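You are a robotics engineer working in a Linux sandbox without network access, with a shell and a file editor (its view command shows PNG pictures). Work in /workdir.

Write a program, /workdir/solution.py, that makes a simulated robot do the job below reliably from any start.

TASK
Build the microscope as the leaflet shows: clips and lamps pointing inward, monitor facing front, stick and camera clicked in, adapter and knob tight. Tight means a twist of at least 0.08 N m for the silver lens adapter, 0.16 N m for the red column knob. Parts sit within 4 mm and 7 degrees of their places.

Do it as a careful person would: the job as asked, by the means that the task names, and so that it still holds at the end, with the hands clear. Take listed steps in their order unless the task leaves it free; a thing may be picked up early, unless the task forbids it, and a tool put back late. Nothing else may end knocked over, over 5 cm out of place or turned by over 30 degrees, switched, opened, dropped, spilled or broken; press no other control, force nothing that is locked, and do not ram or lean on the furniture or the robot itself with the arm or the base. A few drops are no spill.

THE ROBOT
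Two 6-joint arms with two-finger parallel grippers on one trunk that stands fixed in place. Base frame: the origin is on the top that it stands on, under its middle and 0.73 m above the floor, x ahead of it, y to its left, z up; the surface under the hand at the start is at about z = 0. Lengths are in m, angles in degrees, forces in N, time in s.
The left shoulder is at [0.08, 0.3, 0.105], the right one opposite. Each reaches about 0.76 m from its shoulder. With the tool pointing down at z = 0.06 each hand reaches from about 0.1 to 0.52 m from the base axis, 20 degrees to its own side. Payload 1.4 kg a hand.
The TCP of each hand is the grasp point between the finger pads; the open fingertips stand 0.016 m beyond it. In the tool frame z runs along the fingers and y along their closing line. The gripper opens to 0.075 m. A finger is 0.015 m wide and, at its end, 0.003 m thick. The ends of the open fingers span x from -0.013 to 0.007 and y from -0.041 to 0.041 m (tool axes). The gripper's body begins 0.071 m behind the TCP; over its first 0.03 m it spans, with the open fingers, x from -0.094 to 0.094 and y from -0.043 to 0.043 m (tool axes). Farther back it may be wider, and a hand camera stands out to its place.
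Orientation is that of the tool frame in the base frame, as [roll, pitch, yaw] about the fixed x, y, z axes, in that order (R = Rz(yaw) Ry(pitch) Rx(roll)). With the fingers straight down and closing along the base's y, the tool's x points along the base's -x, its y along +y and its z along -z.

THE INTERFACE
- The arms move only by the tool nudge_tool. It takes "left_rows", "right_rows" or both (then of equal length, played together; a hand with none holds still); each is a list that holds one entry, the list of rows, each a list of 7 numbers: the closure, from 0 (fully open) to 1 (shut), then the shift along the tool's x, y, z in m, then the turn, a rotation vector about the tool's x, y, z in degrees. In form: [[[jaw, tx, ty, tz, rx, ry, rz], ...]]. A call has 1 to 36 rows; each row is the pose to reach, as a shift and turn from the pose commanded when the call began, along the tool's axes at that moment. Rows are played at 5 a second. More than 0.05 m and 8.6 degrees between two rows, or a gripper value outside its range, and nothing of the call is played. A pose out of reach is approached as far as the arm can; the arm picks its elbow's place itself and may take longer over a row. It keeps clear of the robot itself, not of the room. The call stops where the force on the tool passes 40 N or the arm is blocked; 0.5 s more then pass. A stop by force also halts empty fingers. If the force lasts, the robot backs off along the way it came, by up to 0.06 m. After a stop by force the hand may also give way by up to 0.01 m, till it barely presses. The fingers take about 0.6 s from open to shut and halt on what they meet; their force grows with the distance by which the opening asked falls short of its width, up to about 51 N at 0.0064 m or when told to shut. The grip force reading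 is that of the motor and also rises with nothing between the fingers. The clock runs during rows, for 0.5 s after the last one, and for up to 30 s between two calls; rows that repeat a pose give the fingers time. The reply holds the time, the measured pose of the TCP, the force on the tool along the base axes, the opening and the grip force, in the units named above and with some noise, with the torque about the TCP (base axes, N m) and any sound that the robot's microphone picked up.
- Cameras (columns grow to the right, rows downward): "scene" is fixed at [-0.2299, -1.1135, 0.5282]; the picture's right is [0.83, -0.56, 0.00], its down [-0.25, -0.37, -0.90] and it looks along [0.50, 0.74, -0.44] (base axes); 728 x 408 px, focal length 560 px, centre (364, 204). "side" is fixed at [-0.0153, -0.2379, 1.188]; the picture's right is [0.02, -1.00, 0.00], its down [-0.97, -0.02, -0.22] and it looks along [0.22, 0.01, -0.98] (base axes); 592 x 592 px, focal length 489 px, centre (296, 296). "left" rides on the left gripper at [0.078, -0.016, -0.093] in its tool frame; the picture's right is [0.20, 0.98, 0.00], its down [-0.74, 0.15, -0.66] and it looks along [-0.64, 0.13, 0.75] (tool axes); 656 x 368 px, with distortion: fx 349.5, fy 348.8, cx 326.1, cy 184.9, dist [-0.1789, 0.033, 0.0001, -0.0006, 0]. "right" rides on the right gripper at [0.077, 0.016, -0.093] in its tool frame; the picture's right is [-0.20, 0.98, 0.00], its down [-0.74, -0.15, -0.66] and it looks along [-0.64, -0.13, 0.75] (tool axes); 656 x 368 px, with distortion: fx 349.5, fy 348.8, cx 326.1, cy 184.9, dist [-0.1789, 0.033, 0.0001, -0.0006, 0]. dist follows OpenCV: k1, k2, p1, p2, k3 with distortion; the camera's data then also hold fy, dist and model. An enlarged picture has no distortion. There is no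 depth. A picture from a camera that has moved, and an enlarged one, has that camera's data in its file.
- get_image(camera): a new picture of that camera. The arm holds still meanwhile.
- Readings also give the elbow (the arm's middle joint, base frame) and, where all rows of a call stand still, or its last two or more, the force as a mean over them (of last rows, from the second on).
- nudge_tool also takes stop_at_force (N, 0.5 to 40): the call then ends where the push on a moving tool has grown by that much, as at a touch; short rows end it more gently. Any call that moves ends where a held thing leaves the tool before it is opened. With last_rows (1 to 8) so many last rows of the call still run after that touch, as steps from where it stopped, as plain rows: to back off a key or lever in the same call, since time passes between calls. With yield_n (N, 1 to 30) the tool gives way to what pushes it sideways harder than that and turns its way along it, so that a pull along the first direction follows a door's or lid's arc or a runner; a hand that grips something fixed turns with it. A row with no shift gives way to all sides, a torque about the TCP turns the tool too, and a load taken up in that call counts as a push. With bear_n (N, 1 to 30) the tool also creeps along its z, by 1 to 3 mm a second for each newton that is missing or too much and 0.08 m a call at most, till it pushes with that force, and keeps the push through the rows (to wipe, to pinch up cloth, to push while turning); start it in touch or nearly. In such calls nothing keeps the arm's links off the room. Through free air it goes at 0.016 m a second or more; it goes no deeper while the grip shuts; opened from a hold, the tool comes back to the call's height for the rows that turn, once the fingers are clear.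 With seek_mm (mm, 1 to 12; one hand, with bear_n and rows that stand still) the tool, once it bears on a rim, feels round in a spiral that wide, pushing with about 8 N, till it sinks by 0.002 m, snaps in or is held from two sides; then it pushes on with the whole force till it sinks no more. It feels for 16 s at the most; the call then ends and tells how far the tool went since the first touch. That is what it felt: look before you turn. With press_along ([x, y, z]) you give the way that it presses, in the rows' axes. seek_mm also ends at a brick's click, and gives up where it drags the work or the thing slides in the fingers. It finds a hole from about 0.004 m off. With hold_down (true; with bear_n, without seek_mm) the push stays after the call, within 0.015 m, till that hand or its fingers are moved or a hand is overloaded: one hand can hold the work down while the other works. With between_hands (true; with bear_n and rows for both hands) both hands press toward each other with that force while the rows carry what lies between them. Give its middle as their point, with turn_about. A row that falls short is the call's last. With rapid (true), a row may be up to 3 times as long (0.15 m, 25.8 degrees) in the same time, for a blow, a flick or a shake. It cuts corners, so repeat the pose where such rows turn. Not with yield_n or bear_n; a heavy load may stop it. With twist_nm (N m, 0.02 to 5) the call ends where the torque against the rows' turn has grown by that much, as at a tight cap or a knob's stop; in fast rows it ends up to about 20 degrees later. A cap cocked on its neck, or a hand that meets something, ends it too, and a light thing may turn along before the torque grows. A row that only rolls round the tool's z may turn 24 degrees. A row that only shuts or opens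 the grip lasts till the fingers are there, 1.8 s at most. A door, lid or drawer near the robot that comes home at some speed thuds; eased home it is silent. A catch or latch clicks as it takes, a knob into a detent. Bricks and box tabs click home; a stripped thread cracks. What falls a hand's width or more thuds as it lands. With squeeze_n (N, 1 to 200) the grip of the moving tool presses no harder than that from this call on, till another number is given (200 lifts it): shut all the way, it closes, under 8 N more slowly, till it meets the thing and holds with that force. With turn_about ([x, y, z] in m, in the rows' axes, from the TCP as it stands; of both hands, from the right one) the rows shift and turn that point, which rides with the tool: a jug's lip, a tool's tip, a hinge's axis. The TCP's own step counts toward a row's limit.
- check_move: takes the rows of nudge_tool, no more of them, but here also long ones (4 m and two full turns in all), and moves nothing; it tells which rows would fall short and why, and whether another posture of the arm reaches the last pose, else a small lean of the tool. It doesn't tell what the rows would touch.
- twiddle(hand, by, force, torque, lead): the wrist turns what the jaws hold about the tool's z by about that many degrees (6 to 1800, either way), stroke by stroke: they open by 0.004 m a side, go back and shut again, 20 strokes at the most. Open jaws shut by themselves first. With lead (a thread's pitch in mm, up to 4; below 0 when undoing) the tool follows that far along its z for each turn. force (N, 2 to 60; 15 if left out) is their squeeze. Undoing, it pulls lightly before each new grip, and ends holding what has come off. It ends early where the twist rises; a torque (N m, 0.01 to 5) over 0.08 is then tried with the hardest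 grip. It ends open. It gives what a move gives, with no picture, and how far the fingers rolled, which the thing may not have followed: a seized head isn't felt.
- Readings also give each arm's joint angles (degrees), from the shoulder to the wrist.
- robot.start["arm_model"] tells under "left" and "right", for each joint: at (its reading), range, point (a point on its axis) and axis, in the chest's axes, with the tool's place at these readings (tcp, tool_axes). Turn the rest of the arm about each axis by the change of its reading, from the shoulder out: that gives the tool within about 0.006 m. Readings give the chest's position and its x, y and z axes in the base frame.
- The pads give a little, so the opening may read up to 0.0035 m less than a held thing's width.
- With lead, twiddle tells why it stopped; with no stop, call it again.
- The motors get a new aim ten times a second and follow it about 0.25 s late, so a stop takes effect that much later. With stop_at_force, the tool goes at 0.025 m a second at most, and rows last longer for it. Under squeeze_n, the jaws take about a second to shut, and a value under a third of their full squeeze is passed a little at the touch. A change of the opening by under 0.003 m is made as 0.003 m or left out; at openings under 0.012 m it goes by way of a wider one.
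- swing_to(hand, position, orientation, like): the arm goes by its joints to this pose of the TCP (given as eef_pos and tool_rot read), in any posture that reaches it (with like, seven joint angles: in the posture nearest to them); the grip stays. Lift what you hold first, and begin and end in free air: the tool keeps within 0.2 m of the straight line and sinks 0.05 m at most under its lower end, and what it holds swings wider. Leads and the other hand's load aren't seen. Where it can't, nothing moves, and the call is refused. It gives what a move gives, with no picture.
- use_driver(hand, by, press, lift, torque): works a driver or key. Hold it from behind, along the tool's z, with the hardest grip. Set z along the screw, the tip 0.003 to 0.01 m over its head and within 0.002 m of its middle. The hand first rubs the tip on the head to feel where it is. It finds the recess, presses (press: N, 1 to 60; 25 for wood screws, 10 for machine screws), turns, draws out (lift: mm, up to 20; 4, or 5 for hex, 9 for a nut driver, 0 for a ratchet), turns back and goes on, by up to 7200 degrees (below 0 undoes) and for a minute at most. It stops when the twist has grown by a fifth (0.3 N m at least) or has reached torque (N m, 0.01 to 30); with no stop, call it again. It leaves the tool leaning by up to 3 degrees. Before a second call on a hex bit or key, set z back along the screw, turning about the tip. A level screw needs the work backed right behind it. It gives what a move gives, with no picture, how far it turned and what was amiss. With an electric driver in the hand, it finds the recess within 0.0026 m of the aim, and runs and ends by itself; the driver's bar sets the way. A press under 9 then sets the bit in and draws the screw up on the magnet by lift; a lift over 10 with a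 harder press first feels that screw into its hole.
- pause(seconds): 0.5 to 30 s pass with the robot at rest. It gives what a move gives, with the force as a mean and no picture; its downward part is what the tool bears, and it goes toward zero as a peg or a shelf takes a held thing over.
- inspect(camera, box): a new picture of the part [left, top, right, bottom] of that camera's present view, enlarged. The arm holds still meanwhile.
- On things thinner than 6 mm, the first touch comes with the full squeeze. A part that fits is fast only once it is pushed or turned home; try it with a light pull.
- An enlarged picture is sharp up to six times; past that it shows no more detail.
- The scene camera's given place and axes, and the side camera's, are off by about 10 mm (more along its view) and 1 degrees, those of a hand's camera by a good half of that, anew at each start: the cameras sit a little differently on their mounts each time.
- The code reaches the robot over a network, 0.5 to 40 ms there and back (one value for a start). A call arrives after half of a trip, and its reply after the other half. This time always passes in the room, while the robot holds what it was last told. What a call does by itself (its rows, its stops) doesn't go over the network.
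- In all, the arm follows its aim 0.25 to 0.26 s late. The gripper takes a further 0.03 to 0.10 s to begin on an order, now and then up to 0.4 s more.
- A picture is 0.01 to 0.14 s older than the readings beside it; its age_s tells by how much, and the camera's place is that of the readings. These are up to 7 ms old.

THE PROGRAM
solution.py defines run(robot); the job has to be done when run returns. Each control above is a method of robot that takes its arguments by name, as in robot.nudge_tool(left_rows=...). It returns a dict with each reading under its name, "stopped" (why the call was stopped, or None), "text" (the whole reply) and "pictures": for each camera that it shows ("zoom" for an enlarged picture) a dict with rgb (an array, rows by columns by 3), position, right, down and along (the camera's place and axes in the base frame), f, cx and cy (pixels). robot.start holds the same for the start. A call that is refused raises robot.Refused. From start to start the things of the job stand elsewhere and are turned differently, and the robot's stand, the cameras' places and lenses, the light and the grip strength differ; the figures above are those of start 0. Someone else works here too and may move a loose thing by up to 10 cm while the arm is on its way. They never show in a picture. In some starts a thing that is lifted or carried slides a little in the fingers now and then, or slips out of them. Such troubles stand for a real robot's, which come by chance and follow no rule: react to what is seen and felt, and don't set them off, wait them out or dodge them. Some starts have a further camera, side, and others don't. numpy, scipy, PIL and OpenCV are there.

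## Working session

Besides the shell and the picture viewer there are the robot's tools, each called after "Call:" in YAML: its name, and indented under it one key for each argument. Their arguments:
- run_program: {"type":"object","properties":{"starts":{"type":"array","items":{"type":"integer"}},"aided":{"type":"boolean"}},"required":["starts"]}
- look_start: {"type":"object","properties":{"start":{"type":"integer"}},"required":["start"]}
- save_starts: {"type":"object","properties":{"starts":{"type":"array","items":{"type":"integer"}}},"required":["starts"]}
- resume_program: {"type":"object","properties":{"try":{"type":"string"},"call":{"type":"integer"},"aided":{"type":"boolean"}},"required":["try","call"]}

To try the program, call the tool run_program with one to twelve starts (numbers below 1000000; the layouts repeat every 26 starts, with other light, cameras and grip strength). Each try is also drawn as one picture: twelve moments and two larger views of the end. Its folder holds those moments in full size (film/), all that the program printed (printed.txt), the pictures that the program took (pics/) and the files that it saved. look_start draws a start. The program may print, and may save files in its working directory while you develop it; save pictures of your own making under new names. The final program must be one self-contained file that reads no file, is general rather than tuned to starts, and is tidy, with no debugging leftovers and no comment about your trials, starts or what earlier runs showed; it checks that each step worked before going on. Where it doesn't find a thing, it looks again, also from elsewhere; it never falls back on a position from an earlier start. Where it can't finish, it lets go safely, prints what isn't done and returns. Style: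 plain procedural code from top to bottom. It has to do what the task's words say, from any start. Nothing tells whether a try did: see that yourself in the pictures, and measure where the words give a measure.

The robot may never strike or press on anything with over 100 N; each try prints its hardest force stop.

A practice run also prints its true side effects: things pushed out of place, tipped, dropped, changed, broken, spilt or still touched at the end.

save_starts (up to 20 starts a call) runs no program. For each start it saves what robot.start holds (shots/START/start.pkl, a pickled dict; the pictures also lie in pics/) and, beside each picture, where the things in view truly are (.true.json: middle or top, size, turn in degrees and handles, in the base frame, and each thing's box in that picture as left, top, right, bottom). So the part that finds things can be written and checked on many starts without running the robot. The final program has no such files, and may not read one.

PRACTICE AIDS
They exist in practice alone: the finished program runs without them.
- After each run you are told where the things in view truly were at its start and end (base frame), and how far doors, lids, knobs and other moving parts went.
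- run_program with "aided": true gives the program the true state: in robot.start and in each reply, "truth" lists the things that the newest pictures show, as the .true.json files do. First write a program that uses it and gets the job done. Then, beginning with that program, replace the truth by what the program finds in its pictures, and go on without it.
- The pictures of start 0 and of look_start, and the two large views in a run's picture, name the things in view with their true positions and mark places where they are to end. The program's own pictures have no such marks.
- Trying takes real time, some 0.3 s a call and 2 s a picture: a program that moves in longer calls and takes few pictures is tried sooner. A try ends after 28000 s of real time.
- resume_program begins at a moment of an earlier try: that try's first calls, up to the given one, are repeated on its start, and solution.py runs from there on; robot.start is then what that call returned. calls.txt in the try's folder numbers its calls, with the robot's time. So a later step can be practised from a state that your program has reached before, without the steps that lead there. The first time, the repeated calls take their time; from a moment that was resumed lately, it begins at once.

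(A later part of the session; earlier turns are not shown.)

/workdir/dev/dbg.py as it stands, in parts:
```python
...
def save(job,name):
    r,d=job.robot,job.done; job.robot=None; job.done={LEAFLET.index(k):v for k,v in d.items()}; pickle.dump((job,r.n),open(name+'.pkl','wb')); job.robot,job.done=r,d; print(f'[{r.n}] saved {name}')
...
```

Call:
run_program:
  starts: [193,194,195,196,197,198,199,200,201,202,203]

```text
start 193: the program ran to its end; ended at 1742 s after 1007 calls; force stops 0; side effects: none; picture: runs/044_start193/film.png
truly, at the start (base frame, m): blue stage plate middle [0.238, -0.124, 0.005], turned -86.0 degrees; stage clip middle [0.119, -0.006, 0.007], turned -117.0 degrees; spot lamp middle [0.35, -0.046, 0.051], turned 16.0 degrees; stage clip middle [0.277, -0.018, 0.007], turned -84.0 degrees; spot lamp middle [0.366, -0.104, 0.051], turned 16.0 degrees; long column sleeve middle [0.454, -0.154, 0.039], turned -92.0 degrees; short column sleeve middle [0.434, -0.015, 0.023], turned -117.0 degrees; focus arm middle [0.241, -0.52, 0.014], turned -90.0 degrees; zoom lens middle [0.286, -0.611, 0.046], turned -75.0 degrees; grey monitor bracket middle [0.514, -0.43, 0.011], turned -96.0 degrees; small monitor middle [0.434, -0.752, 0.045], turned -122.0 degrees; red memory stick middle [0.371, -0.163, 0.031], turned -74.0 degrees; silver lens adapter middle [0.172, -0.648, 0.012], turned -127.0 degrees; blue camera middle [0.369, -0.572, 0.021], turned -114.0 degrees; red column knob middle [0.254, -0.717, 0.009], turned -56.0 degrees; white dock middle [0.41, 0.295, 0.026], turned -90.0 degrees
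truly, at the end (base frame, m): blue stage plate middle [0.291, -0.32, 0.025], turned 90.0 degrees; stage clip middle [0.292, -0.287, 0.037], turned -87.0 degrees; spot lamp middle [0.291, -0.389, 0.053], turned 90.0 degrees; stage clip middle [0.292, -0.353, 0.037], turned 88.0 degrees; spot lamp middle [0.291, -0.251, 0.053], turned -90.0 degrees; long column sleeve middle [0.385, -0.319, 0.059], turned -180.0 degrees; short column sleeve middle [0.384, -0.32, 0.149], turned -180.0 degrees; focus arm middle [0.335, -0.319, 0.111], turned -90.0 degrees; zoom lens middle [0.292, -0.32, 0.112], turned 173.0 degrees; grey monitor bracket middle [0.383, -0.384, 0.182], turned -91.0 degrees; small monitor middle [0.382, -0.413, 0.217], turned -91.0 degrees; red memory stick middle [0.368, -0.258, 0.033], turned -90.0 degrees; silver lens adapter middle [0.29, -0.32, 0.164], turned 136.0 degrees; blue camera middle [0.29, -0.32, 0.189], turned -129.0 degrees; red column knob middle [0.384, -0.319, 0.198], turned 19.0 degrees; white dock middle [0.41, 0.445, 0.026], turned -90.0 degrees
The microscope is built.

start 194: the program ran to its end; ended at 1583 s after 901 calls; force stops 0; side effects: none; picture: runs/044_start194/film.png
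truly, at the start (base frame, m): blue stage plate middle [0.237, -0.126, 0.005], turned -109.0 degrees; stage clip middle [0.117, -0.008, 0.007], turned -98.0 degrees; spot lamp middle [0.33, -0.011, 0.051], turned 5.0 degrees; stage clip middle [0.159, -0.023, 0.007], turned -93.0 degrees; spot lamp middle [0.335, -0.071, 0.051], turned 5.0 degrees; long column sleeve middle [0.395, -0.196, 0.039], turned -116.0 degrees; short column sleeve middle [0.397, -0.141, 0.023], turned -76.0 degrees; focus arm middle [0.167, -0.509, 0.014], turned -89.0 degrees; zoom lens middle [0.112, -0.583, 0.046], turned -67.0 degrees; grey monitor bracket middle [0.435, -0.548, 0.011], turned -108.0 degrees; small monitor middle [0.376, -0.717, 0.045], turned -112.0 degrees; red memory stick middle [0.33, -0.129, 0.031], turned -85.0 degrees; silver lens adapter middle [0.211, -0.702, 0.012], turned -86.0 degrees; blue camera middle [0.266, -0.598, 0.021], turned -109.0 degrees; red column knob middle [0.289, -0.715, 0.009], turned -83.0 degrees; white dock middle [0.36, 0.295, 0.026], turned -90.0 degrees
truly, at the end (base frame, m): blue stage plate middle [0.242, -0.32, 0.025], turned 90.0 degrees; stage clip middle [0.243, -0.354, 0.037], turned 88.0 degrees; spot lamp middle [0.242, -0.389, 0.053], turned 91.0 degrees; stage clip middle [0.242, -0.286, 0.037], turned -93.0 degrees; spot lamp middle [0.242, -0.251, 0.053], turned -90.0 degrees; long column sleeve middle [0.335, -0.32, 0.059], turned -90.0 degrees; short column sleeve middle [0.335, -0.32, 0.149], turned -90.0 degrees; focus arm middle [0.286, -0.32, 0.111], turned -90.0 degrees; zoom lens middle [0.242, -0.32, 0.112], turned -177.0 degrees; grey monitor bracket middle [0.334, -0.385, 0.182], turned -91.0 degrees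; small monitor middle [0.333, -0.414, 0.217], turned -91.0 degrees; red memory stick middle [0.319, -0.258, 0.033], turned 90.0 degrees; silver lens adapter middle [0.24, -0.32, 0.164], turned -137.0 degrees; blue camera middle [0.24, -0.32, 0.189], turned -84.0 degrees; red column knob middle [0.335, -0.32, 0.198], turned -7.0 degrees; wooden monitor holder middle [0.375, -0.716, 0.009], turned -112.0 degrees
The microscope is built.

start 195: the program ran to its end; ended at 1712 s after 942 calls; force stops 0; side effects: none; picture: runs/044_start195/film.png
truly, at the start (base frame, m): blue stage plate middle [0.157, -0.139, 0.005], turned -63.0 degrees; stage clip middle [0.057, -0.091, 0.007], turned -65.0 degrees; spot lamp middle [0.334, -0.056, 0.051], turned -3.0 degrees; stage clip middle [0.184, -0.012, 0.007], turned -96.0 degrees; spot lamp middle [0.331, -0.116, 0.051], turned -3.0 degrees; long column sleeve middle [0.418, -0.194, 0.039], turned -98.0 degrees; short column sleeve middle [0.424, -0.061, 0.023], turned -122.0 degrees; focus arm middle [0.219, -0.476, 0.014], turned -95.0 degrees; zoom lens middle [0.144, -0.572, 0.046], turned -56.0 degrees; grey monitor bracket middle [0.407, -0.47, 0.011], turned -97.0 degrees; small monitor middle [0.472, -0.734, 0.045], turned -111.0 degrees; red memory stick middle [0.318, -0.173, 0.031], turned -93.0 degrees; silver lens adapter middle [0.122, -0.688, 0.012], turned -56.0 degrees; blue camera middle [0.304, -0.585, 0.021], turned -114.0 degrees; red column knob middle [0.272, -0.697, 0.009], turned -51.0 degrees; white dock middle [0.36, 0.295, 0.026], turned -90.0 degrees
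truly, at the end (base frame, m): blue stage plate middle [0.24, -0.32, 0.025], turned 90.0 degrees; stage clip middle [0.24, -0.353, 0.037], turned 91.0 degrees; spot lamp middle [0.24, -0.389, 0.053], turned 90.0 degrees; stage clip middle [0.24, -0.287, 0.037], turned -92.0 degrees; spot lamp middle [0.24, -0.251, 0.053], turned -90.0 degrees; long column sleeve middle [0.334, -0.32, 0.059], turned -180.0 degrees; short column sleeve middle [0.334, -0.32, 0.149], turned 180.0 degrees; focus arm middle [0.284, -0.32, 0.111], turned -90.0 degrees; zoom lens middle [0.24, -0.32, 0.112], turned -64.0 degrees; grey monitor bracket middle [0.333, -0.385, 0.182], turned -91.0 degrees; small monitor middle [0.332, -0.414, 0.217], turned -91.0 degrees; red memory stick middle [0.318, -0.258, 0.033], turned -90.0 degrees; silver lens adapter middle [0.239, -0.32, 0.164], turned 15.0 degrees; blue camera middle [0.238, -0.32, 0.189], turned -143.0 degrees; red column knob middle [0.334, -0.32, 0.198], turned -74.0 degrees; white dock middle [0.36, 0.445, 0.026], turned -90.0 degrees
The microscope is built.

start 196: the program ran to its end; ended at 2195 s after 1065 calls; force stops 0; side effects: none; picture: runs/044_start196/film.png
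truly, at the start (base frame, m): blue stage plate middle [0.189, -0.1, 0.005], turned -83.0 degrees; stage clip middle [0.079, -0.069, 0.007], turned -111.0 degrees; spot lamp middle [0.329, -0.044, 0.051], turned -14.0 degrees; stage clip middle [0.306, 0.025, 0.007], turned -90.0 degrees; spot lamp middle [0.315, -0.102, 0.051], turned -14.0 degrees; long column sleeve middle [0.391, -0.136, 0.039], turned -82.0 degrees; short column sleeve middle [0.403, -0.069, 0.023], turned -75.0 degrees; focus arm middle [0.275, -0.484, 0.014], turned -97.0 degrees; zoom lens middle [0.097, -0.578, 0.046], turned -65.0 degrees; grey monitor bracket middle [0.447, -0.538, 0.011], turned -103.0 degrees; small monitor middle [0.503, -0.718, 0.045], turned -118.0 degrees; red memory stick middle [0.29, -0.156, 0.031], turned -104.0 degrees; silver lens adapter middle [0.205, -0.649, 0.012], turned -68.0 degrees; blue camera middle [0.25, -0.569, 0.021], turned -100.0 degrees; red column knob middle [0.372, -0.659, 0.009], turned -99.0 degrees; white dock middle [0.36, 0.295, 0.026], turned -90.0 degrees
truly, at the end (base frame, m): blue stage plate middle [0.24, -0.32, 0.025], turned 90.0 degrees; stage clip middle [0.24, -0.286, 0.037], turned -88.0 degrees; spot lamp middle [0.24, -0.389, 0.053], turned 90.0 degrees; stage clip middle [0.24, -0.354, 0.037], turned 88.0 degrees; spot lamp middle [0.24, -0.251, 0.053], turned -91.0 degrees; long column sleeve middle [0.333, -0.32, 0.059], turned -90.0 degrees; short column sleeve middle [0.333, -0.32, 0.149], turned -90.0 degrees; focus arm middle [0.284, -0.32, 0.111], turned -90.0 degrees; zoom lens middle [0.24, -0.32, 0.112], turned -84.0 degrees; grey monitor bracket middle [0.332, -0.385, 0.183], turned -91.0 degrees;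 small monitor middle [0.366, -0.669, 0.007], turned -25.0 degrees; red memory stick middle [0.317, -0.258, 0.033], turned -90.0 degrees; silver lens adapter middle [0.238, -0.32, 0.164], turned 4.0 degrees; blue camera middle [0.238, -0.32, 0.189], turned 35.0 degrees; red column knob middle [0.333, -0.32, 0.198], turned -74.0 degrees; white dock middle [0.36, 0.445, 0.026], turned -90.0 degrees
Fitting the knob: the knob is not where it was.
Fitting the monitor: the arm was stopped on its way.
Fitting the monitor: no grasp leads the monitor to its seat.
Fitting the monitor: no grasp leads the monitor to its seat.
Fitting the monitor: no grasp leads the monitor to its seat.
Fitting the monitor: no grasp leads the monitor to its seat.
Fitting the monitor: no grasp leads the monitor to its seat.
Fitting the monitor: no grasp leads the monitor to its seat.
Fitting the monitor: no grasp leads the monitor to its seat.
Stopped: the monitor could not be fitted. Not fitted: monitor.

start 197: the program ran to its end; ended at 1716 s after 964 calls; force stops 1, the hardest at 40 N; side effects: none; picture: runs/044_start197/film.png
truly, at the start (base frame, m): blue stage plate middle [0.192, -0.135, 0.005], turned -53.0 degrees; stage clip middle [0.268, -0.028, 0.007], turned -100.0 degrees; spot lamp middle [0.328, -0.021, 0.051], turned 3.0 degrees; stage clip middle [0.214, 0.028, 0.007], turned -59.0 degrees; spot lamp middle [0.331, -0.081, 0.051], turned 3.0 degrees; long column sleeve middle [0.399, -0.144, 0.039], turned -97.0 degrees; short column sleeve middle [0.391, -0.028, 0.023], turned -76.0 degrees; focus arm middle [0.226, -0.49, 0.014], turned -100.0 degrees; zoom lens middle [0.229, -0.574, 0.046], turned -82.0 degrees; grey monitor bracket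 middle [0.393, -0.548, 0.011], turned -87.0 degrees; small monitor middle [0.482, -0.644, 0.045], turned -57.0 degrees; red memory stick middle [0.324, -0.139, 0.031], turned -87.0 degrees; silver lens adapter middle [0.122, -0.582, 0.012], turned -100.0 degrees; blue camera middle [0.3, -0.601, 0.021], turned -68.0 degrees; red column knob middle [0.184, -0.663, 0.009], turned -115.0 degrees; white dock middle [0.36, 0.295, 0.026], turned -90.0 degrees
truly, at the end (base frame, m): blue stage plate middle [0.243, -0.32, 0.025], turned -90.0 degrees; stage clip middle [0.243, -0.353, 0.037], turned 94.0 degrees; spot lamp middle [0.244, -0.389, 0.053], turned 90.0 degrees; stage clip middle [0.242, -0.287, 0.037], turned -92.0 degrees; spot lamp middle [0.243, -0.251, 0.053], turned -90.0 degrees; long column sleeve middle [0.337, -0.319, 0.059], turned -90.0 degrees; short column sleeve middle [0.336, -0.32, 0.149], turned -90.0 degrees; focus arm middle [0.287, -0.32, 0.111], turned -90.0 degrees; zoom lens middle [0.243, -0.32, 0.112], turned -71.0 degrees; grey monitor bracket middle [0.336, -0.384, 0.182], turned -90.0 degrees; small monitor middle [0.336, -0.414, 0.216], turned -90.0 degrees; red memory stick middle [0.32, -0.258, 0.033], turned 91.0 degrees; silver lens adapter middle [0.242, -0.32, 0.164], turned -59.0 degrees; blue camera middle [0.241, -0.32, 0.189], turned 14.0 degrees; red column knob middle [0.336, -0.32, 0.198], turned -85.0 degrees; white dock middle [0.36, 0.445, 0.026], turned -90.0 degrees
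The microscope is built.

start 198: the program ran to its end; ended at 1955 s after 1082 calls; force stops 0; side effects: none; picture: runs/044_start198/film.png
truly, at the start (base frame, m): blue stage plate middle [0.115, -0.123, 0.005], turned -89.0 degrees; stage clip middle [0.162, -0.014, 0.007], turned -69.0 degrees; spot lamp middle [0.333, -0.042, 0.051], turned 4.0 degrees; stage clip middle [0.175, -0.096, 0.007], turned -71.0 degrees; spot lamp middle [0.337, -0.102, 0.051], turned 4.0 degrees; long column sleeve middle [0.4, -0.124, 0.039], turned -97.0 degrees; short column sleeve middle [0.404, -0.05, 0.023], turned -92.0 degrees; focus arm middle [0.188, -0.494, 0.014], turned -114.0 degrees; zoom lens middle [0.121, -0.599, 0.046], turned -123.0 degrees; grey monitor bracket middle [0.434, -0.441, 0.011], turned -112.0 degrees; small monitor middle [0.49, -0.609, 0.045], turned -99.0 degrees; red memory stick middle [0.33, -0.161, 0.031], turned -86.0 degrees; silver lens adapter middle [0.158, -0.693, 0.012], turned -90.0 degrees; blue camera middle [0.232, -0.609, 0.021], turned -62.0 degrees; red column knob middle [0.333, -0.547, 0.009], turned -128.0 degrees; white dock middle [0.36, 0.295, 0.026], turned -90.0 degrees
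truly, at the end (base frame, m): blue stage plate middle [0.247, -0.321, 0.025], turned 90.0 degrees; stage clip middle [0.248, -0.354, 0.037], turned 87.0 degrees; spot lamp middle [0.247, -0.389, 0.053], turned 90.0 degrees; stage clip middle [0.248, -0.287, 0.037], turned -86.0 degrees; spot lamp middle [0.247, -0.251, 0.053], turned -90.0 degrees; long column sleeve middle [0.34, -0.32, 0.059], turned -90.0 degrees; short column sleeve middle [0.34, -0.32, 0.149], turned -90.0 degrees; focus arm middle [0.291, -0.32, 0.111], turned -90.0 degrees; zoom lens middle [0.247, -0.321, 0.112], turned -116.0 degrees; grey monitor bracket middle [0.339, -0.385, 0.182], turned -91.0 degrees; small monitor middle [0.338, -0.413, 0.216], turned -91.0 degrees; red memory stick middle [0.324, -0.258, 0.033], turned 90.0 degrees; silver lens adapter middle [0.245, -0.321, 0.164], turned 133.0 degrees; blue camera middle [0.245, -0.321, 0.189], turned 100.0 degrees; red column knob middle [0.34, -0.32, 0.198], turned 7.0 degrees; white dock middle [0.36, 0.445, 0.026], turned -90.0 degrees
Fitting the camera: the camera is not where it was.
Fitting the camera: the camera is not where it was.
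The microscope is built.

start 199: the program ran to its end; ended at 1770 s after 934 calls; force stops 0; side effects: none; picture: runs/044_start199/film.png
truly, at the start (base frame, m): blue stage plate middle [0.141, -0.105, 0.005], turned -111.0 degrees; stage clip middle [0.303, 0.026, 0.007], turned -125.0 degrees; spot lamp middle [0.308, -0.048, 0.051], turned 1.0 degrees; stage clip middle [0.235, -0.098, 0.007], turned -59.0 degrees; spot lamp middle [0.309, -0.108, 0.051], turned 1.0 degrees; long column sleeve middle [0.371, -0.155, 0.039], turned -108.0 degrees; short column sleeve middle [0.385, -0.069, 0.023], turned -100.0 degrees; focus arm middle [0.206, -0.527, 0.014], turned -93.0 degrees; zoom lens middle [0.154, -0.605, 0.046], turned -68.0 degrees; grey monitor bracket middle [0.395, -0.564, 0.011], turned -90.0 degrees; small monitor middle [0.477, -0.604, 0.045], turned -105.0 degrees; red memory stick middle [0.3, -0.166, 0.031], turned -89.0 degrees; silver lens adapter middle [0.238, -0.714, 0.012], turned -127.0 degrees; blue camera middle [0.33, -0.504, 0.021], turned -84.0 degrees; red column knob middle [0.233, -0.651, 0.009], turned -122.0 degrees; white dock middle [0.36, 0.295, 0.026], turned -90.0 degrees
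truly, at the end (base frame, m): blue stage plate middle [0.241, -0.321, 0.025], turned 90.0 degrees; stage clip middle [0.241, -0.354, 0.037], turned 88.0 degrees; spot lamp middle [0.241, -0.389, 0.053], turned 90.0 degrees; stage clip middle [0.242, -0.286, 0.037], turned -85.0 degrees; spot lamp middle [0.241, -0.251, 0.053], turned -90.0 degrees; long column sleeve middle [0.334, -0.32, 0.059], turned -90.0 degrees; short column sleeve middle [0.334, -0.321, 0.149], turned 180.0 degrees; focus arm middle [0.285, -0.32, 0.111], turned -90.0 degrees; zoom lens middle [0.24, -0.32, 0.112], turned 66.0 degrees; grey monitor bracket middle [0.333, -0.385, 0.182], turned -91.0 degrees; small monitor middle [0.332, -0.414, 0.217], turned -91.0 degrees; red memory stick middle [0.318, -0.258, 0.033], turned -90.0 degrees; silver lens adapter middle [0.239, -0.32, 0.164], turned 98.0 degrees; blue camera middle [0.239, -0.32, 0.189], turned -128.0 degrees; red column knob middle [0.334, -0.321, 0.198], turned -92.0 degrees; white dock middle [0.36, 0.445, 0.026], turned -90.0 degrees
Fitting the clip: the first clip is not where it was.
The microscope is built.

start 200: the program ran to its end; ended at 2520 s after 1360 calls; force stops 0; side effects: none; picture: runs/044_start200/film.png
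truly, at the start (base frame, m): blue stage plate middle [0.257, 0.123, 0.005], turned -80.0 degrees; stage clip middle [0.177, 0.234, 0.007], turned -125.0 degrees; spot lamp middle [0.377, 0.249, 0.051], turned 1.0 degrees; stage clip middle [0.242, 0.256, 0.007], turned -76.0 degrees; spot lamp middle [0.379, 0.189, 0.051], turned 1.0 degrees; long column sleeve middle [0.451, 0.12, 0.039], turned -106.0 degrees; short column sleeve middle [0.435, 0.193, 0.023], turned -105.0 degrees; focus arm middle [0.194, -0.218, 0.014], turned -97.0 degrees; zoom lens middle [0.165, -0.323, 0.046], turned -90.0 degrees; grey monitor bracket middle [0.506, -0.208, 0.011], turned -96.0 degrees; small monitor middle [0.524, -0.378, 0.045], turned -82.0 degrees; red memory stick middle [0.369, 0.131, 0.031], turned -89.0 degrees; silver lens adapter middle [0.254, -0.315, 0.012], turned -88.0 degrees; blue camera middle [0.349, -0.325, 0.021], turned -79.0 degrees; red column knob middle [0.305, -0.453, 0.009], turned -93.0 degrees; black divider middle [0.397, 0.402, 0.036], turned 0.0 degrees
truly, at the end (base frame, m): blue stage plate middle [0.304, -0.058, 0.025], turned -97.0 degrees; stage clip middle [0.308, -0.025, 0.037], turned -100.0 degrees; spot lamp middle [0.297, -0.127, 0.053], turned 83.0 degrees; stage clip middle [0.3, -0.091, 0.037], turned 88.0 degrees; spot lamp middle [0.313, 0.011, 0.053], turned -97.0 degrees; long column sleeve middle [0.398, -0.069, 0.059], turned -97.0 degrees; short column sleeve middle [0.397, -0.069, 0.149], turned -97.0 degrees; focus arm middle [0.348, -0.063, 0.111], turned -97.0 degrees; zoom lens middle [0.305, -0.058, 0.112], turned 117.0 degrees; grey monitor bracket middle [0.39, -0.133, 0.182], turned -97.0 degrees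; small monitor middle [0.386, -0.162, 0.217], turned -97.0 degrees; red memory stick middle [0.388, -0.005, 0.033], turned -96.0 degrees; silver lens adapter middle [0.303, -0.058, 0.164], turned 77.0 degrees; blue camera middle [0.303, -0.058, 0.189], turned 56.0 degrees; red column knob middle [0.397, -0.069, 0.198], turned -80.0 degrees; red scrap tray middle [0.2, -0.73, 0.012], turned -90.0 degrees
Fitting the plate: the arm was stopped on its way.
Fitting the lens: the lens is not where it was.
Fitting the lens: the arm was stopped on its way.
Fitting the monitor: the monitor does not go in.
The microscope is built.

start 201: the program ran to its end; ended at 1838 s after 1048 calls; force stops 0; side effects: none; picture: runs/044_start201/film.png
truly, at the start (base frame, m): blue stage plate middle [0.171, -0.135, 0.005], turned -99.0 degrees; stage clip middle [0.182, -0.005, 0.007], turned -120.0 degrees; spot lamp middle [0.337, -0.024, 0.051], turned -15.0 degrees; stage clip middle [0.276, 0.046, 0.007], turned -104.0 degrees; spot lamp middle [0.322, -0.082, 0.051], turned -15.0 degrees; long column sleeve middle [0.396, -0.218, 0.039], turned -95.0 degrees; short column sleeve middle [0.392, -0.063, 0.023], turned -92.0 degrees; focus arm middle [0.248, -0.513, 0.014], turned -85.0 degrees; zoom lens middle [0.112, -0.504, 0.046], turned -79.0 degrees; grey monitor bracket middle [0.444, -0.459, 0.011], turned -75.0 degrees; small monitor middle [0.506, -0.649, 0.045], turned -77.0 degrees; red memory stick middle [0.297, -0.135, 0.031], turned -105.0 degrees; silver lens adapter middle [0.323, -0.6, 0.012], turned -95.0 degrees; blue camera middle [0.243, -0.604, 0.021], turned -94.0 degrees; red column knob middle [0.396, -0.667, 0.009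], turned -114.0 degrees; white dock middle [0.36, 0.295, 0.026], turned -90.0 degrees
truly, at the end (base frame, m): blue stage plate middle [0.242, -0.32, 0.025], turned 90.0 degrees; stage clip middle [0.242, -0.286, 0.037], turned -92.0 degrees; spot lamp middle [0.243, -0.389, 0.053], turned 90.0 degrees; stage clip middle [0.242, -0.353, 0.037], turned 94.0 degrees; spot lamp middle [0.242, -0.25, 0.053], turned -89.0 degrees; long column sleeve middle [0.335, -0.319, 0.059], turned -90.0 degrees; short column sleeve middle [0.335, -0.319, 0.149], turned -90.0 degrees; focus arm middle [0.285, -0.319, 0.111], turned -90.0 degrees; zoom lens middle [0.241, -0.319, 0.112], turned 158.0 degrees; grey monitor bracket middle [0.335, -0.384, 0.182], turned -90.0 degrees; small monitor middle [0.335, -0.413, 0.217], turned -90.0 degrees; red memory stick middle [0.319, -0.257, 0.033], turned -89.0 degrees; silver lens adapter middle [0.24, -0.319, 0.164], turned 52.0 degrees; blue camera middle [0.24, -0.32, 0.189], turned 14.0 degrees; red column knob middle [0.335, -0.319, 0.198], turned 18.0 degrees; white dock middle [0.36, 0.445, 0.026], turned -90.0 degrees
Fitting the short sleeve: the short sleeve is not where it was.
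The microscope is built.

start 202: the program ran to its end; ended at 1841 s after 1074 calls; force stops 1, the hardest at 40 N; side effects: none; picture: runs/044_start202/film.png
truly, at the start (base frame, m): blue stage plate middle [0.222, 0.127, 0.005], turned -63.0 degrees; stage clip middle [0.202, 0.25, 0.007], turned -125.0 degrees; spot lamp middle [0.342, 0.242, 0.051], turned 5.0 degrees; stage clip middle [0.396, 0.116, 0.007], turned -90.0 degrees; spot lamp middle [0.347, 0.183, 0.051], turned 5.0 degrees; long column sleeve middle [0.455, 0.085, 0.039], turned -73.0 degrees; short column sleeve middle [0.445, 0.152, 0.023], turned -62.0 degrees; focus arm middle [0.273, -0.249, 0.014], turned -109.0 degrees; zoom lens middle [0.197, -0.34, 0.046], turned -78.0 degrees; grey monitor bracket middle [0.406, -0.3, 0.011], turned -96.0 degrees; small monitor middle [0.574, -0.4, 0.045], turned -80.0 degrees; red memory stick middle [0.341, 0.124, 0.031], turned -85.0 degrees; silver lens adapter middle [0.257, -0.417, 0.012], turned -109.0 degrees; blue camera middle [0.262, -0.336, 0.021], turned -92.0 degrees; red column knob middle [0.377, -0.452, 0.009], turned -64.0 degrees; black divider middle [0.397, 0.402, 0.036], turned 0.0 degrees
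truly, at the end (base frame, m): blue stage plate middle [0.291, -0.07, 0.025], turned -91.0 degrees; stage clip middle [0.291, -0.036, 0.037], turned -94.0 degrees; spot lamp middle [0.291, -0.139, 0.053], turned 89.0 degrees; stage clip middle [0.291, -0.103, 0.037], turned 91.0 degrees; spot lamp middle [0.292, 0.0, 0.053], turned -90.0 degrees; long column sleeve middle [0.385, -0.07, 0.059], turned 0.0 degrees; short column sleeve middle [0.384, -0.07, 0.149], turned -1.0 degrees; focus arm middle [0.335, -0.07, 0.111], turned -90.0 degrees; zoom lens middle [0.291, -0.069, 0.112], turned -123.0 degrees; grey monitor bracket middle [0.384, -0.135, 0.182], turned -90.0 degrees; small monitor middle [0.383, -0.164, 0.217], turned -90.0 degrees; red memory stick middle [0.369, -0.008, 0.033], turned -90.0 degrees; silver lens adapter middle [0.29, -0.07, 0.164], turned -61.0 degrees; blue camera middle [0.289, -0.07, 0.189], turned -2.0 degrees; red column knob middle [0.384, -0.07, 0.198], turned 17.0 degrees; black divider middle [0.269, 0.402, 0.036], turned 0.0 degrees
The microscope is built.

start 203: the program ran to its end; ended at 1729 s after 999 calls; force stops 0; side effects: none; picture: runs/044_start203/film.png
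truly, at the start (base frame, m): blue stage plate middle [0.164, 0.024, 0.005], turned -89.0 degrees; stage clip middle [0.269, 0.124, 0.007], turned -108.0 degrees; spot lamp middle [0.39, 0.235, 0.051], turned -15.0 degrees; stage clip middle [0.276, 0.236, 0.007], turned -69.0 degrees; spot lamp middle [0.375, 0.177, 0.051], turned -15.0 degrees; long column sleeve middle [0.451, 0.062, 0.039], turned -125.0 degrees; short column sleeve middle [0.45, 0.16, 0.023], turned -96.0 degrees; focus arm middle [0.253, -0.237, 0.014], turned -81.0 degrees; zoom lens middle [0.165, -0.325, 0.046], turned -126.0 degrees; grey monitor bracket middle [0.508, -0.238, 0.011], turned -65.0 degrees; small monitor middle [0.409, -0.451, 0.045], turned -87.0 degrees; red memory stick middle [0.35, 0.124, 0.031], turned -105.0 degrees; silver lens adapter middle [0.244, -0.37, 0.012], turned -128.0 degrees; blue camera middle [0.378, -0.315, 0.021], turned -115.0 degrees; red column knob middle [0.309, -0.447, 0.009], turned -112.0 degrees; black divider middle [0.397, 0.402, 0.036], turned 0.0 degrees
truly, at the end (base frame, m): blue stage plate middle [0.291, -0.07, 0.025], turned -90.0 degrees; stage clip middle [0.29, -0.104, 0.037], turned 93.0 degrees; spot lamp middle [0.291, -0.139, 0.053], turned 90.0 degrees; stage clip middle [0.291, -0.037, 0.037], turned -93.0 degrees; spot lamp middle [0.291, -0.001, 0.053], turned -90.0 degrees; long column sleeve middle [0.385, -0.07, 0.059], turned 180.0 degrees; short column sleeve middle [0.384, -0.07, 0.149], turned -90.0 degrees; focus arm middle [0.335, -0.07, 0.111], turned -90.0 degrees; zoom lens middle [0.291, -0.07, 0.112], turned 35.0 degrees; grey monitor bracket middle [0.383, -0.135, 0.182], turned -91.0 degrees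; small monitor middle [0.382, -0.165, 0.216], turned -91.0 degrees; red memory stick middle [0.368, -0.008, 0.033], turned -90.0 degrees; silver lens adapter middle [0.29, -0.071, 0.164], turned 156.0 degrees; blue camera middle [0.289, -0.071, 0.189], turned -39.0 degrees; red column knob middle [0.384, -0.07, 0.198], turned -84.0 degrees; black divider middle [0.269, 0.402, 0.036], turned 0.0 degrees
The microscope is built.
```

```bash
cd /workdir; ls runs/044_start196 runs/044_start196/film; ls runs/044_start196/pics | wc -l; tail -n 130 runs/044_start196/calls.txt | cut -c1-220
```

```text
runs/044_start196:
calls.txt
film
film.png
pics
printed.txt
solution.py

runs/044_start196/film:
00_0s.png
01_69s.png
02_114s.png
03_191s.png
04_352s.png
05_514s.png
06_785s.png
07_1020s.png
08_1253s.png
09_1544s.png
10_1823s.png
11_2195s.png
554
936 1667.9 s nudge_tool
937 1667.9 s inspect
938 1668.8 s nudge_tool
939 1668.8 s inspect
940 1670.3 s nudge_tool
941 1671.0 s nudge_tool
942 1671.8 s nudge_tool
943 1672.5 s nudge_tool
944 1673.3 s nudge_tool
945 1674.6 s nudge_tool
946 1674.6 s inspect
947 1677.3 s nudge_tool
948 1679.7 s nudge_tool
949 1679.7 s inspect
950 1679.8 s inspect
951 1685.5 s nudge_tool
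952 1685.5 s inspect
953 1687.2 s nudge_tool
954 1688.5 s nudge_tool
955 1689.8 s nudge_tool
956 1691.2 s nudge_tool
957 1692.5 s nudge_tool
958 1693.8 s nudge_tool
959 1697.9 s nudge_tool
960 1698.0 s inspect
961 1700.0 s nudge_tool
962 1700.1 s inspect
963 1701.5 s nudge_tool
964 1702.2 s nudge_tool
965 1703.6 s nudge_tool
966 1703.6 s inspect
967 1705.6 s nudge_tool
968 1705.7 s inspect
969 1708.0 s nudge_tool
970 1709.3 s nudge_tool
971 1710.4 s nudge_tool
972 1711.9 s nudge_tool
973 1717.4 s nudge_tool
974 1718.7 s nudge_tool
975 1718.7 s inspect
976 1726.7 s nudge_tool
977 1733.6 s nudge_tool
978 1733.7 s inspect
979 1741.6 s nudge_tool
980 1743.1 s nudge_tool
981 1743.1 s inspect
982 1752.3 s nudge_tool
983 1753.6 s nudge_tool
984 1753.6 s inspect
985 1756.2 s nudge_tool
986 1756.2 s inspect
987 1760.2 s nudge_tool
988 1760.2 s inspect
989 1764.8 s nudge_tool
990 1764.8 s inspect
991 1767.2 s nudge_tool
992 1767.2 s inspect
993 1799.1 s nudge_tool
994 1799.1 s inspect
995 1801.1 s nudge_tool
996 1801.1 s inspect
997 1823.2 s nudge_tool
998 1823.2 s inspect
999 1825.4 s nudge_tool
1000 1825.4 s inspect
1001 1852.8 s nudge_tool
1002 1852.8 s inspect
1003 1854.7 s nudge_tool
1004 1854.7 s inspect
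1005 1857.3 s nudge_tool
1006 1857.3 s inspect
1007 1859.5 s nudge_tool
1008 1859.5 s inspect
1009 1862.4 s nudge_tool
1010 1862.5 s inspect
1011 1867.5 s nudge_tool
1012 1867.5 s inspect
1013 1870.5 s nudge_tool
1014 1870.5 s inspect
1015 1872.6 s nudge_tool
1016 1872.7 s inspect
1017 1876.2 s nudge_tool
1018 1876.2 s inspect
1019 1878.5 s nudge_tool
1020 1878.5 s inspect
1021 1880.9 s nudge_tool
1022 1880.9 s inspect
1023 1884.3 s nudge_tool
1024 1884.3 s inspect
1025 1893.3 s nudge_tool
1026 1893.3 s inspect
1027 1895.6 s nudge_tool
1028 1895.6 s inspect
1029 1929.2 s nudge_tool
1030 1929.2 s inspect
1031 1934.4 s nudge_tool
1032 1934.5 s inspect
1033 1937.5 s nudge_tool
1034 1937.5 s inspect
1035 1971.2 s nudge_tool
1036 1971.2 s inspect
1037 1976.5 s nudge_tool
1038 1976.5 s inspect
1039 1983.2 s nudge_tool
1040 1983.2 s inspect
1041 2014.9 s nudge_tool
1042 2015.0 s inspect
1043 2021.5 s nudge_tool
1044 2021.5 s inspect
1045 2029.0 s nudge_tool
1046 2029.0 s inspect
1047 2062.1 s nudge_tool
1048 2062.1 s inspect
1049 2066.4 s nudge_tool
1050 2066.4 s inspect
1051 2072.6 s nudge_tool
1052 2072.7 s inspect
1053 2104.6 s nudge_tool
1054 2104.6 s inspect
1055 2110.3 s nudge_tool
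1056 2110.3 s inspect
1057 2116.4 s nudge_tool
1058 2116.4 s inspect
1059 2148.6 s nudge_tool
1060 2148.6 s inspect
1061 2153.5 s nudge_tool
1062 2153.5 s inspect
1063 2159.0 s nudge_tool
1064 2159.0 s inspect
1065 2194.9 s nudge_tool
```

View /workdir/runs/044_start196/film.png

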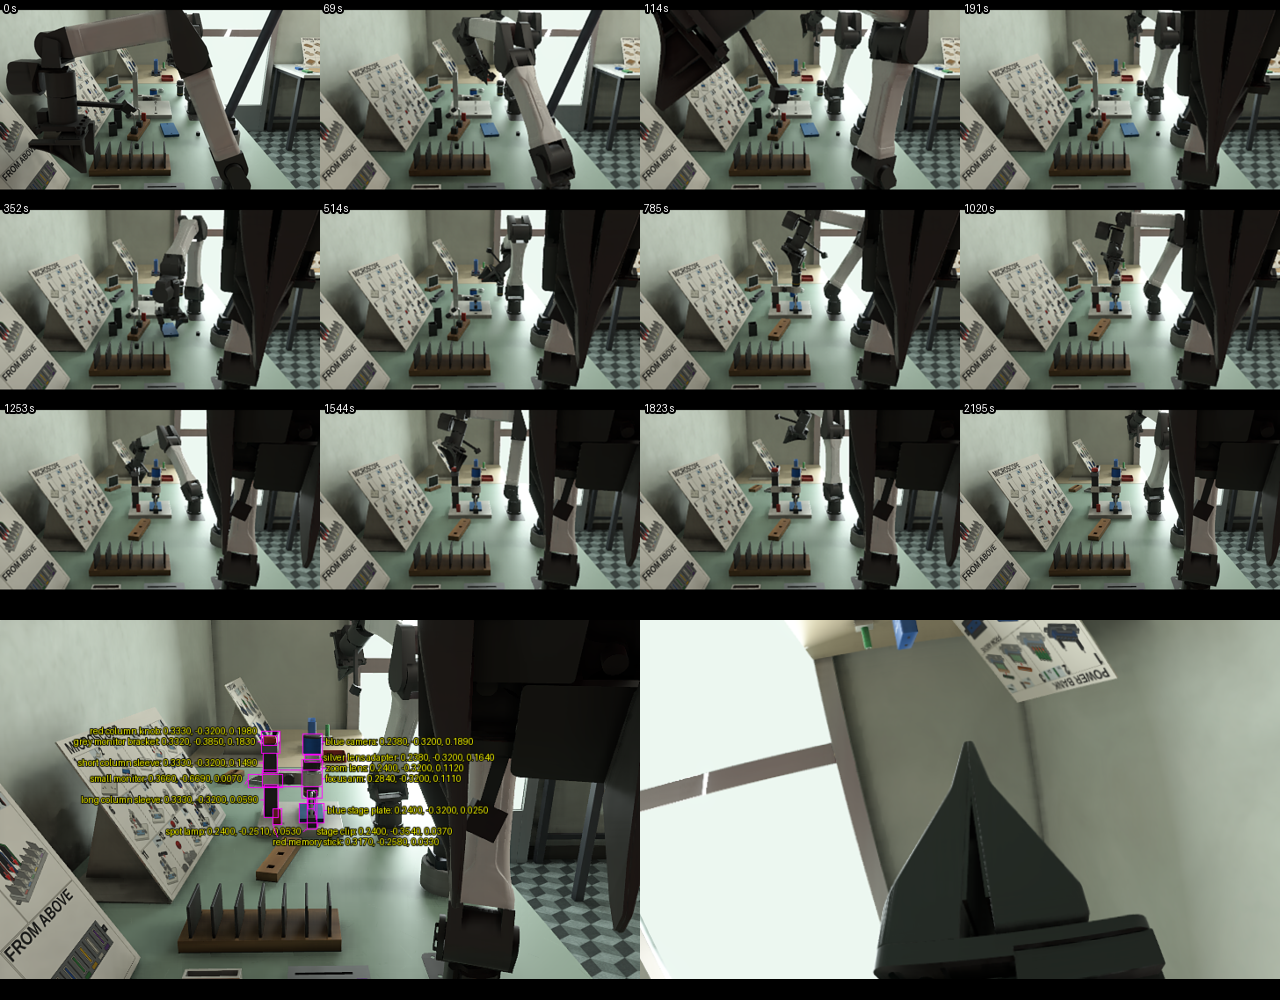

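```bash
cd /workdir; ls runs/044_start196/pics | grep -v json | tail -n 50 | tr '\n' ' '; python3 - <<'E'
from PIL import Image, ImageDraw
import glob,os
fs=sorted(f for f in glob.glob('runs/044_start196/pics/*') if not f.endswith('json'))
print(len(fs))
sel=fs[-42:-26]
W,H=400,260
im=Image.new('RGB',(4*W,4*H))
for i,f in enumerate(sel):
    a=Image.open(f).convert('RGB'); a.thumbnail((W,H)); im.paste(a,((i%4)*W,(i//4)*H)); ImageDraw.Draw(im).text(((i%4)*W+3,(i//4)*H+3),os.path.basename(f),fill='yellow')
im.save('/tmp/m196.jpg',quality=85)
E
```

```text
656_zoom.png 658_zoom.png 661_zoom.png 663_zoom.png 665_zoom.png 666_zoom.png 669_zoom.png 670_zoom.png 679_zoom.png 680_zoom.png 684_zoom.png 687_zoom.png 691_zoom.png 693_zoom.png 695_zoom.png 698_zoom.png 700_zoom.png 706_zoom.png 709_zoom.png 712_zoom.png 713_zoom.png 715_zoom.png 716_zoom.png 726_zoom.png 728_zoom.png 729_zoom.png 734_zoom.png 738_zoom.png 741_zoom.png 743_zoom.png 745_zoom.png 747_zoom.png 749_zoom.png 751_zoom.png 754_zoom.png 757_zoom.png 762_zoom.png 764_zoom.png 766_zoom.png 767_zoom.png 771_zoom.png 772_zoom.png 981_zoom.png 983_zoom.png 984_zoom.png 987_zoom.png 990_zoom.png 992_zoom.png 995_zoom.png 997_zoom.png 277
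```

View /tmp/m196.jpg

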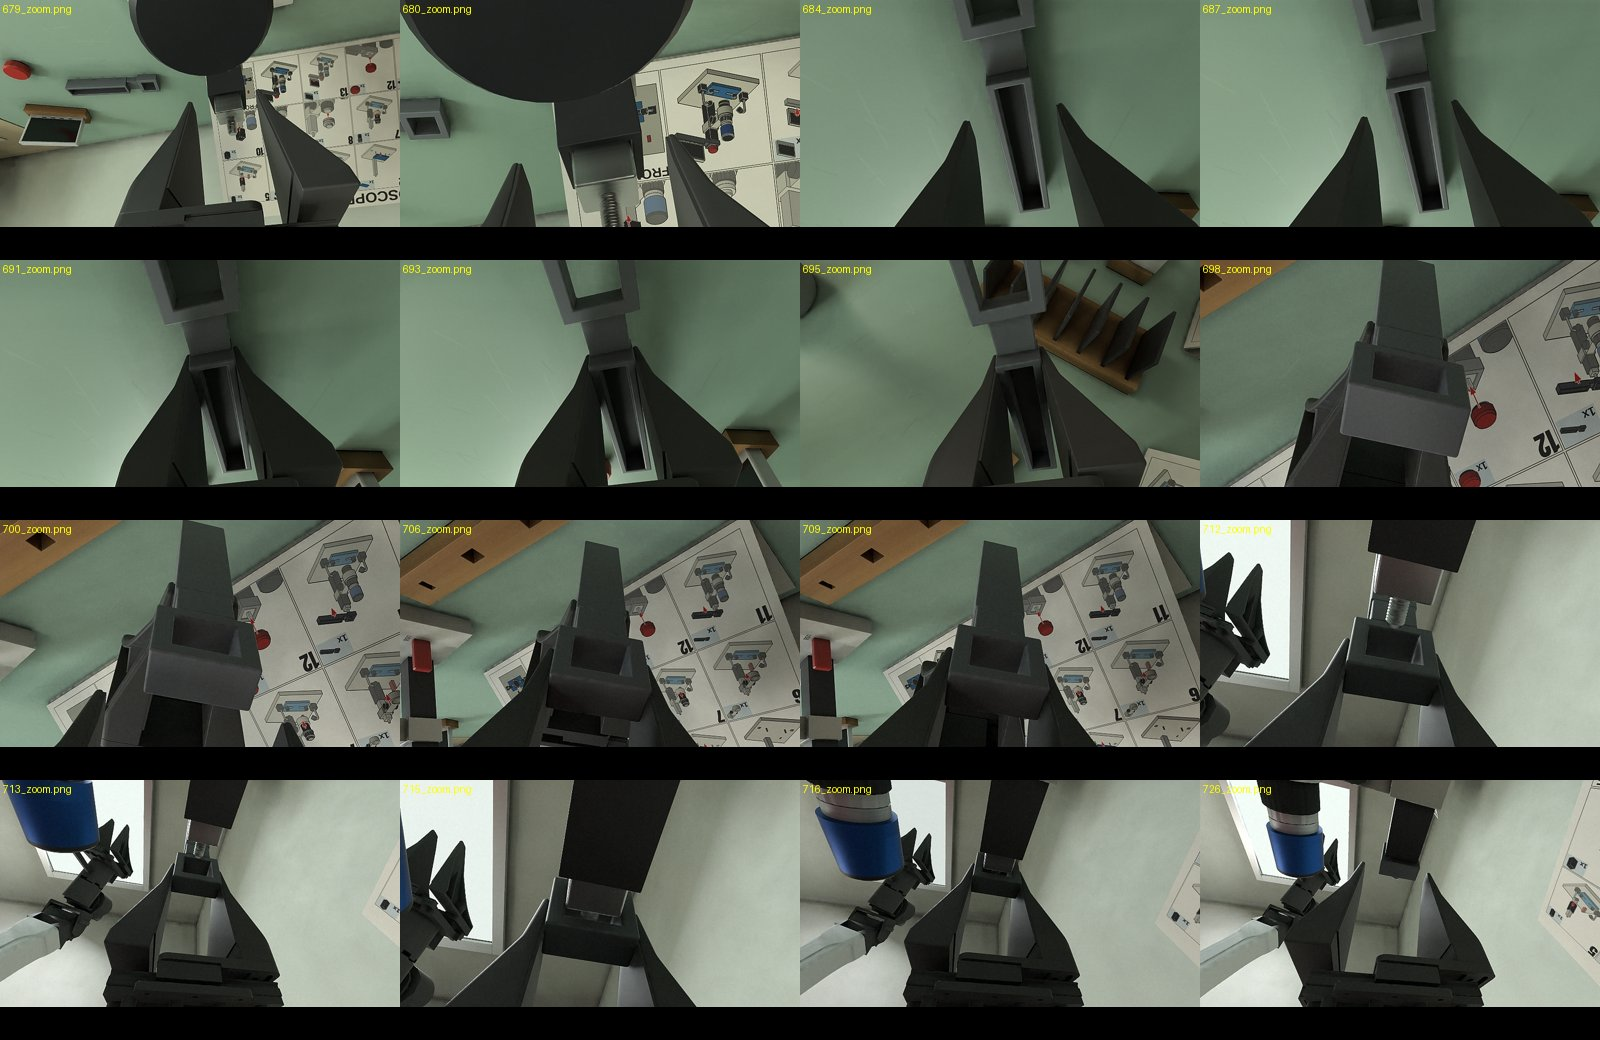

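```bash
cd /workdir; python3 - <<'E'
from PIL import Image, ImageDraw
import glob,os
fs=sorted((f for f in glob.glob('runs/044_start196/pics/*') if not f.endswith('json')),key=lambda f:int(os.path.basename(f).split('_')[0]))
print([os.path.basename(f)[:-9] for f in fs[-60:]])
sel=fs[-48:-28]
W,H=400,228
im=Image.new('RGB',(4*W,5*H))
for i,f in enumerate(sel):
    a=Image.open(f).convert('RGB'); a.thumbnail((W,H)); im.paste(a,((i%4)*W,(i//4)*H)); ImageDraw.Draw(im).text(((i%4)*W+3,(i//4)*H+3),os.path.basename(f),fill='yellow')
im.save('/tmp/m196.jpg',quality=85)
E
```

```text
['981', '983', '984', '987', '990', '992', '995', '997', '1004', '1007', '1008', '1010', '1018', '1020', '1024', '1026', '1034', '1037', '1040', '1043', '1045', '1047', '1049', '1051', '1053', '1055', '1058', '1060', '1062', '1064', '1066', '1068', '1070', '1072', '1074', '1076', '1078', '1080', '1082', '1084', '1086', '1088', '1091', '1093', '1095', '1097', '1099', '1101', '1103', '1105', '1107', '1110', '1112', '1114', '1116', '1118', '1120', '1122', '1124', '1126']
```

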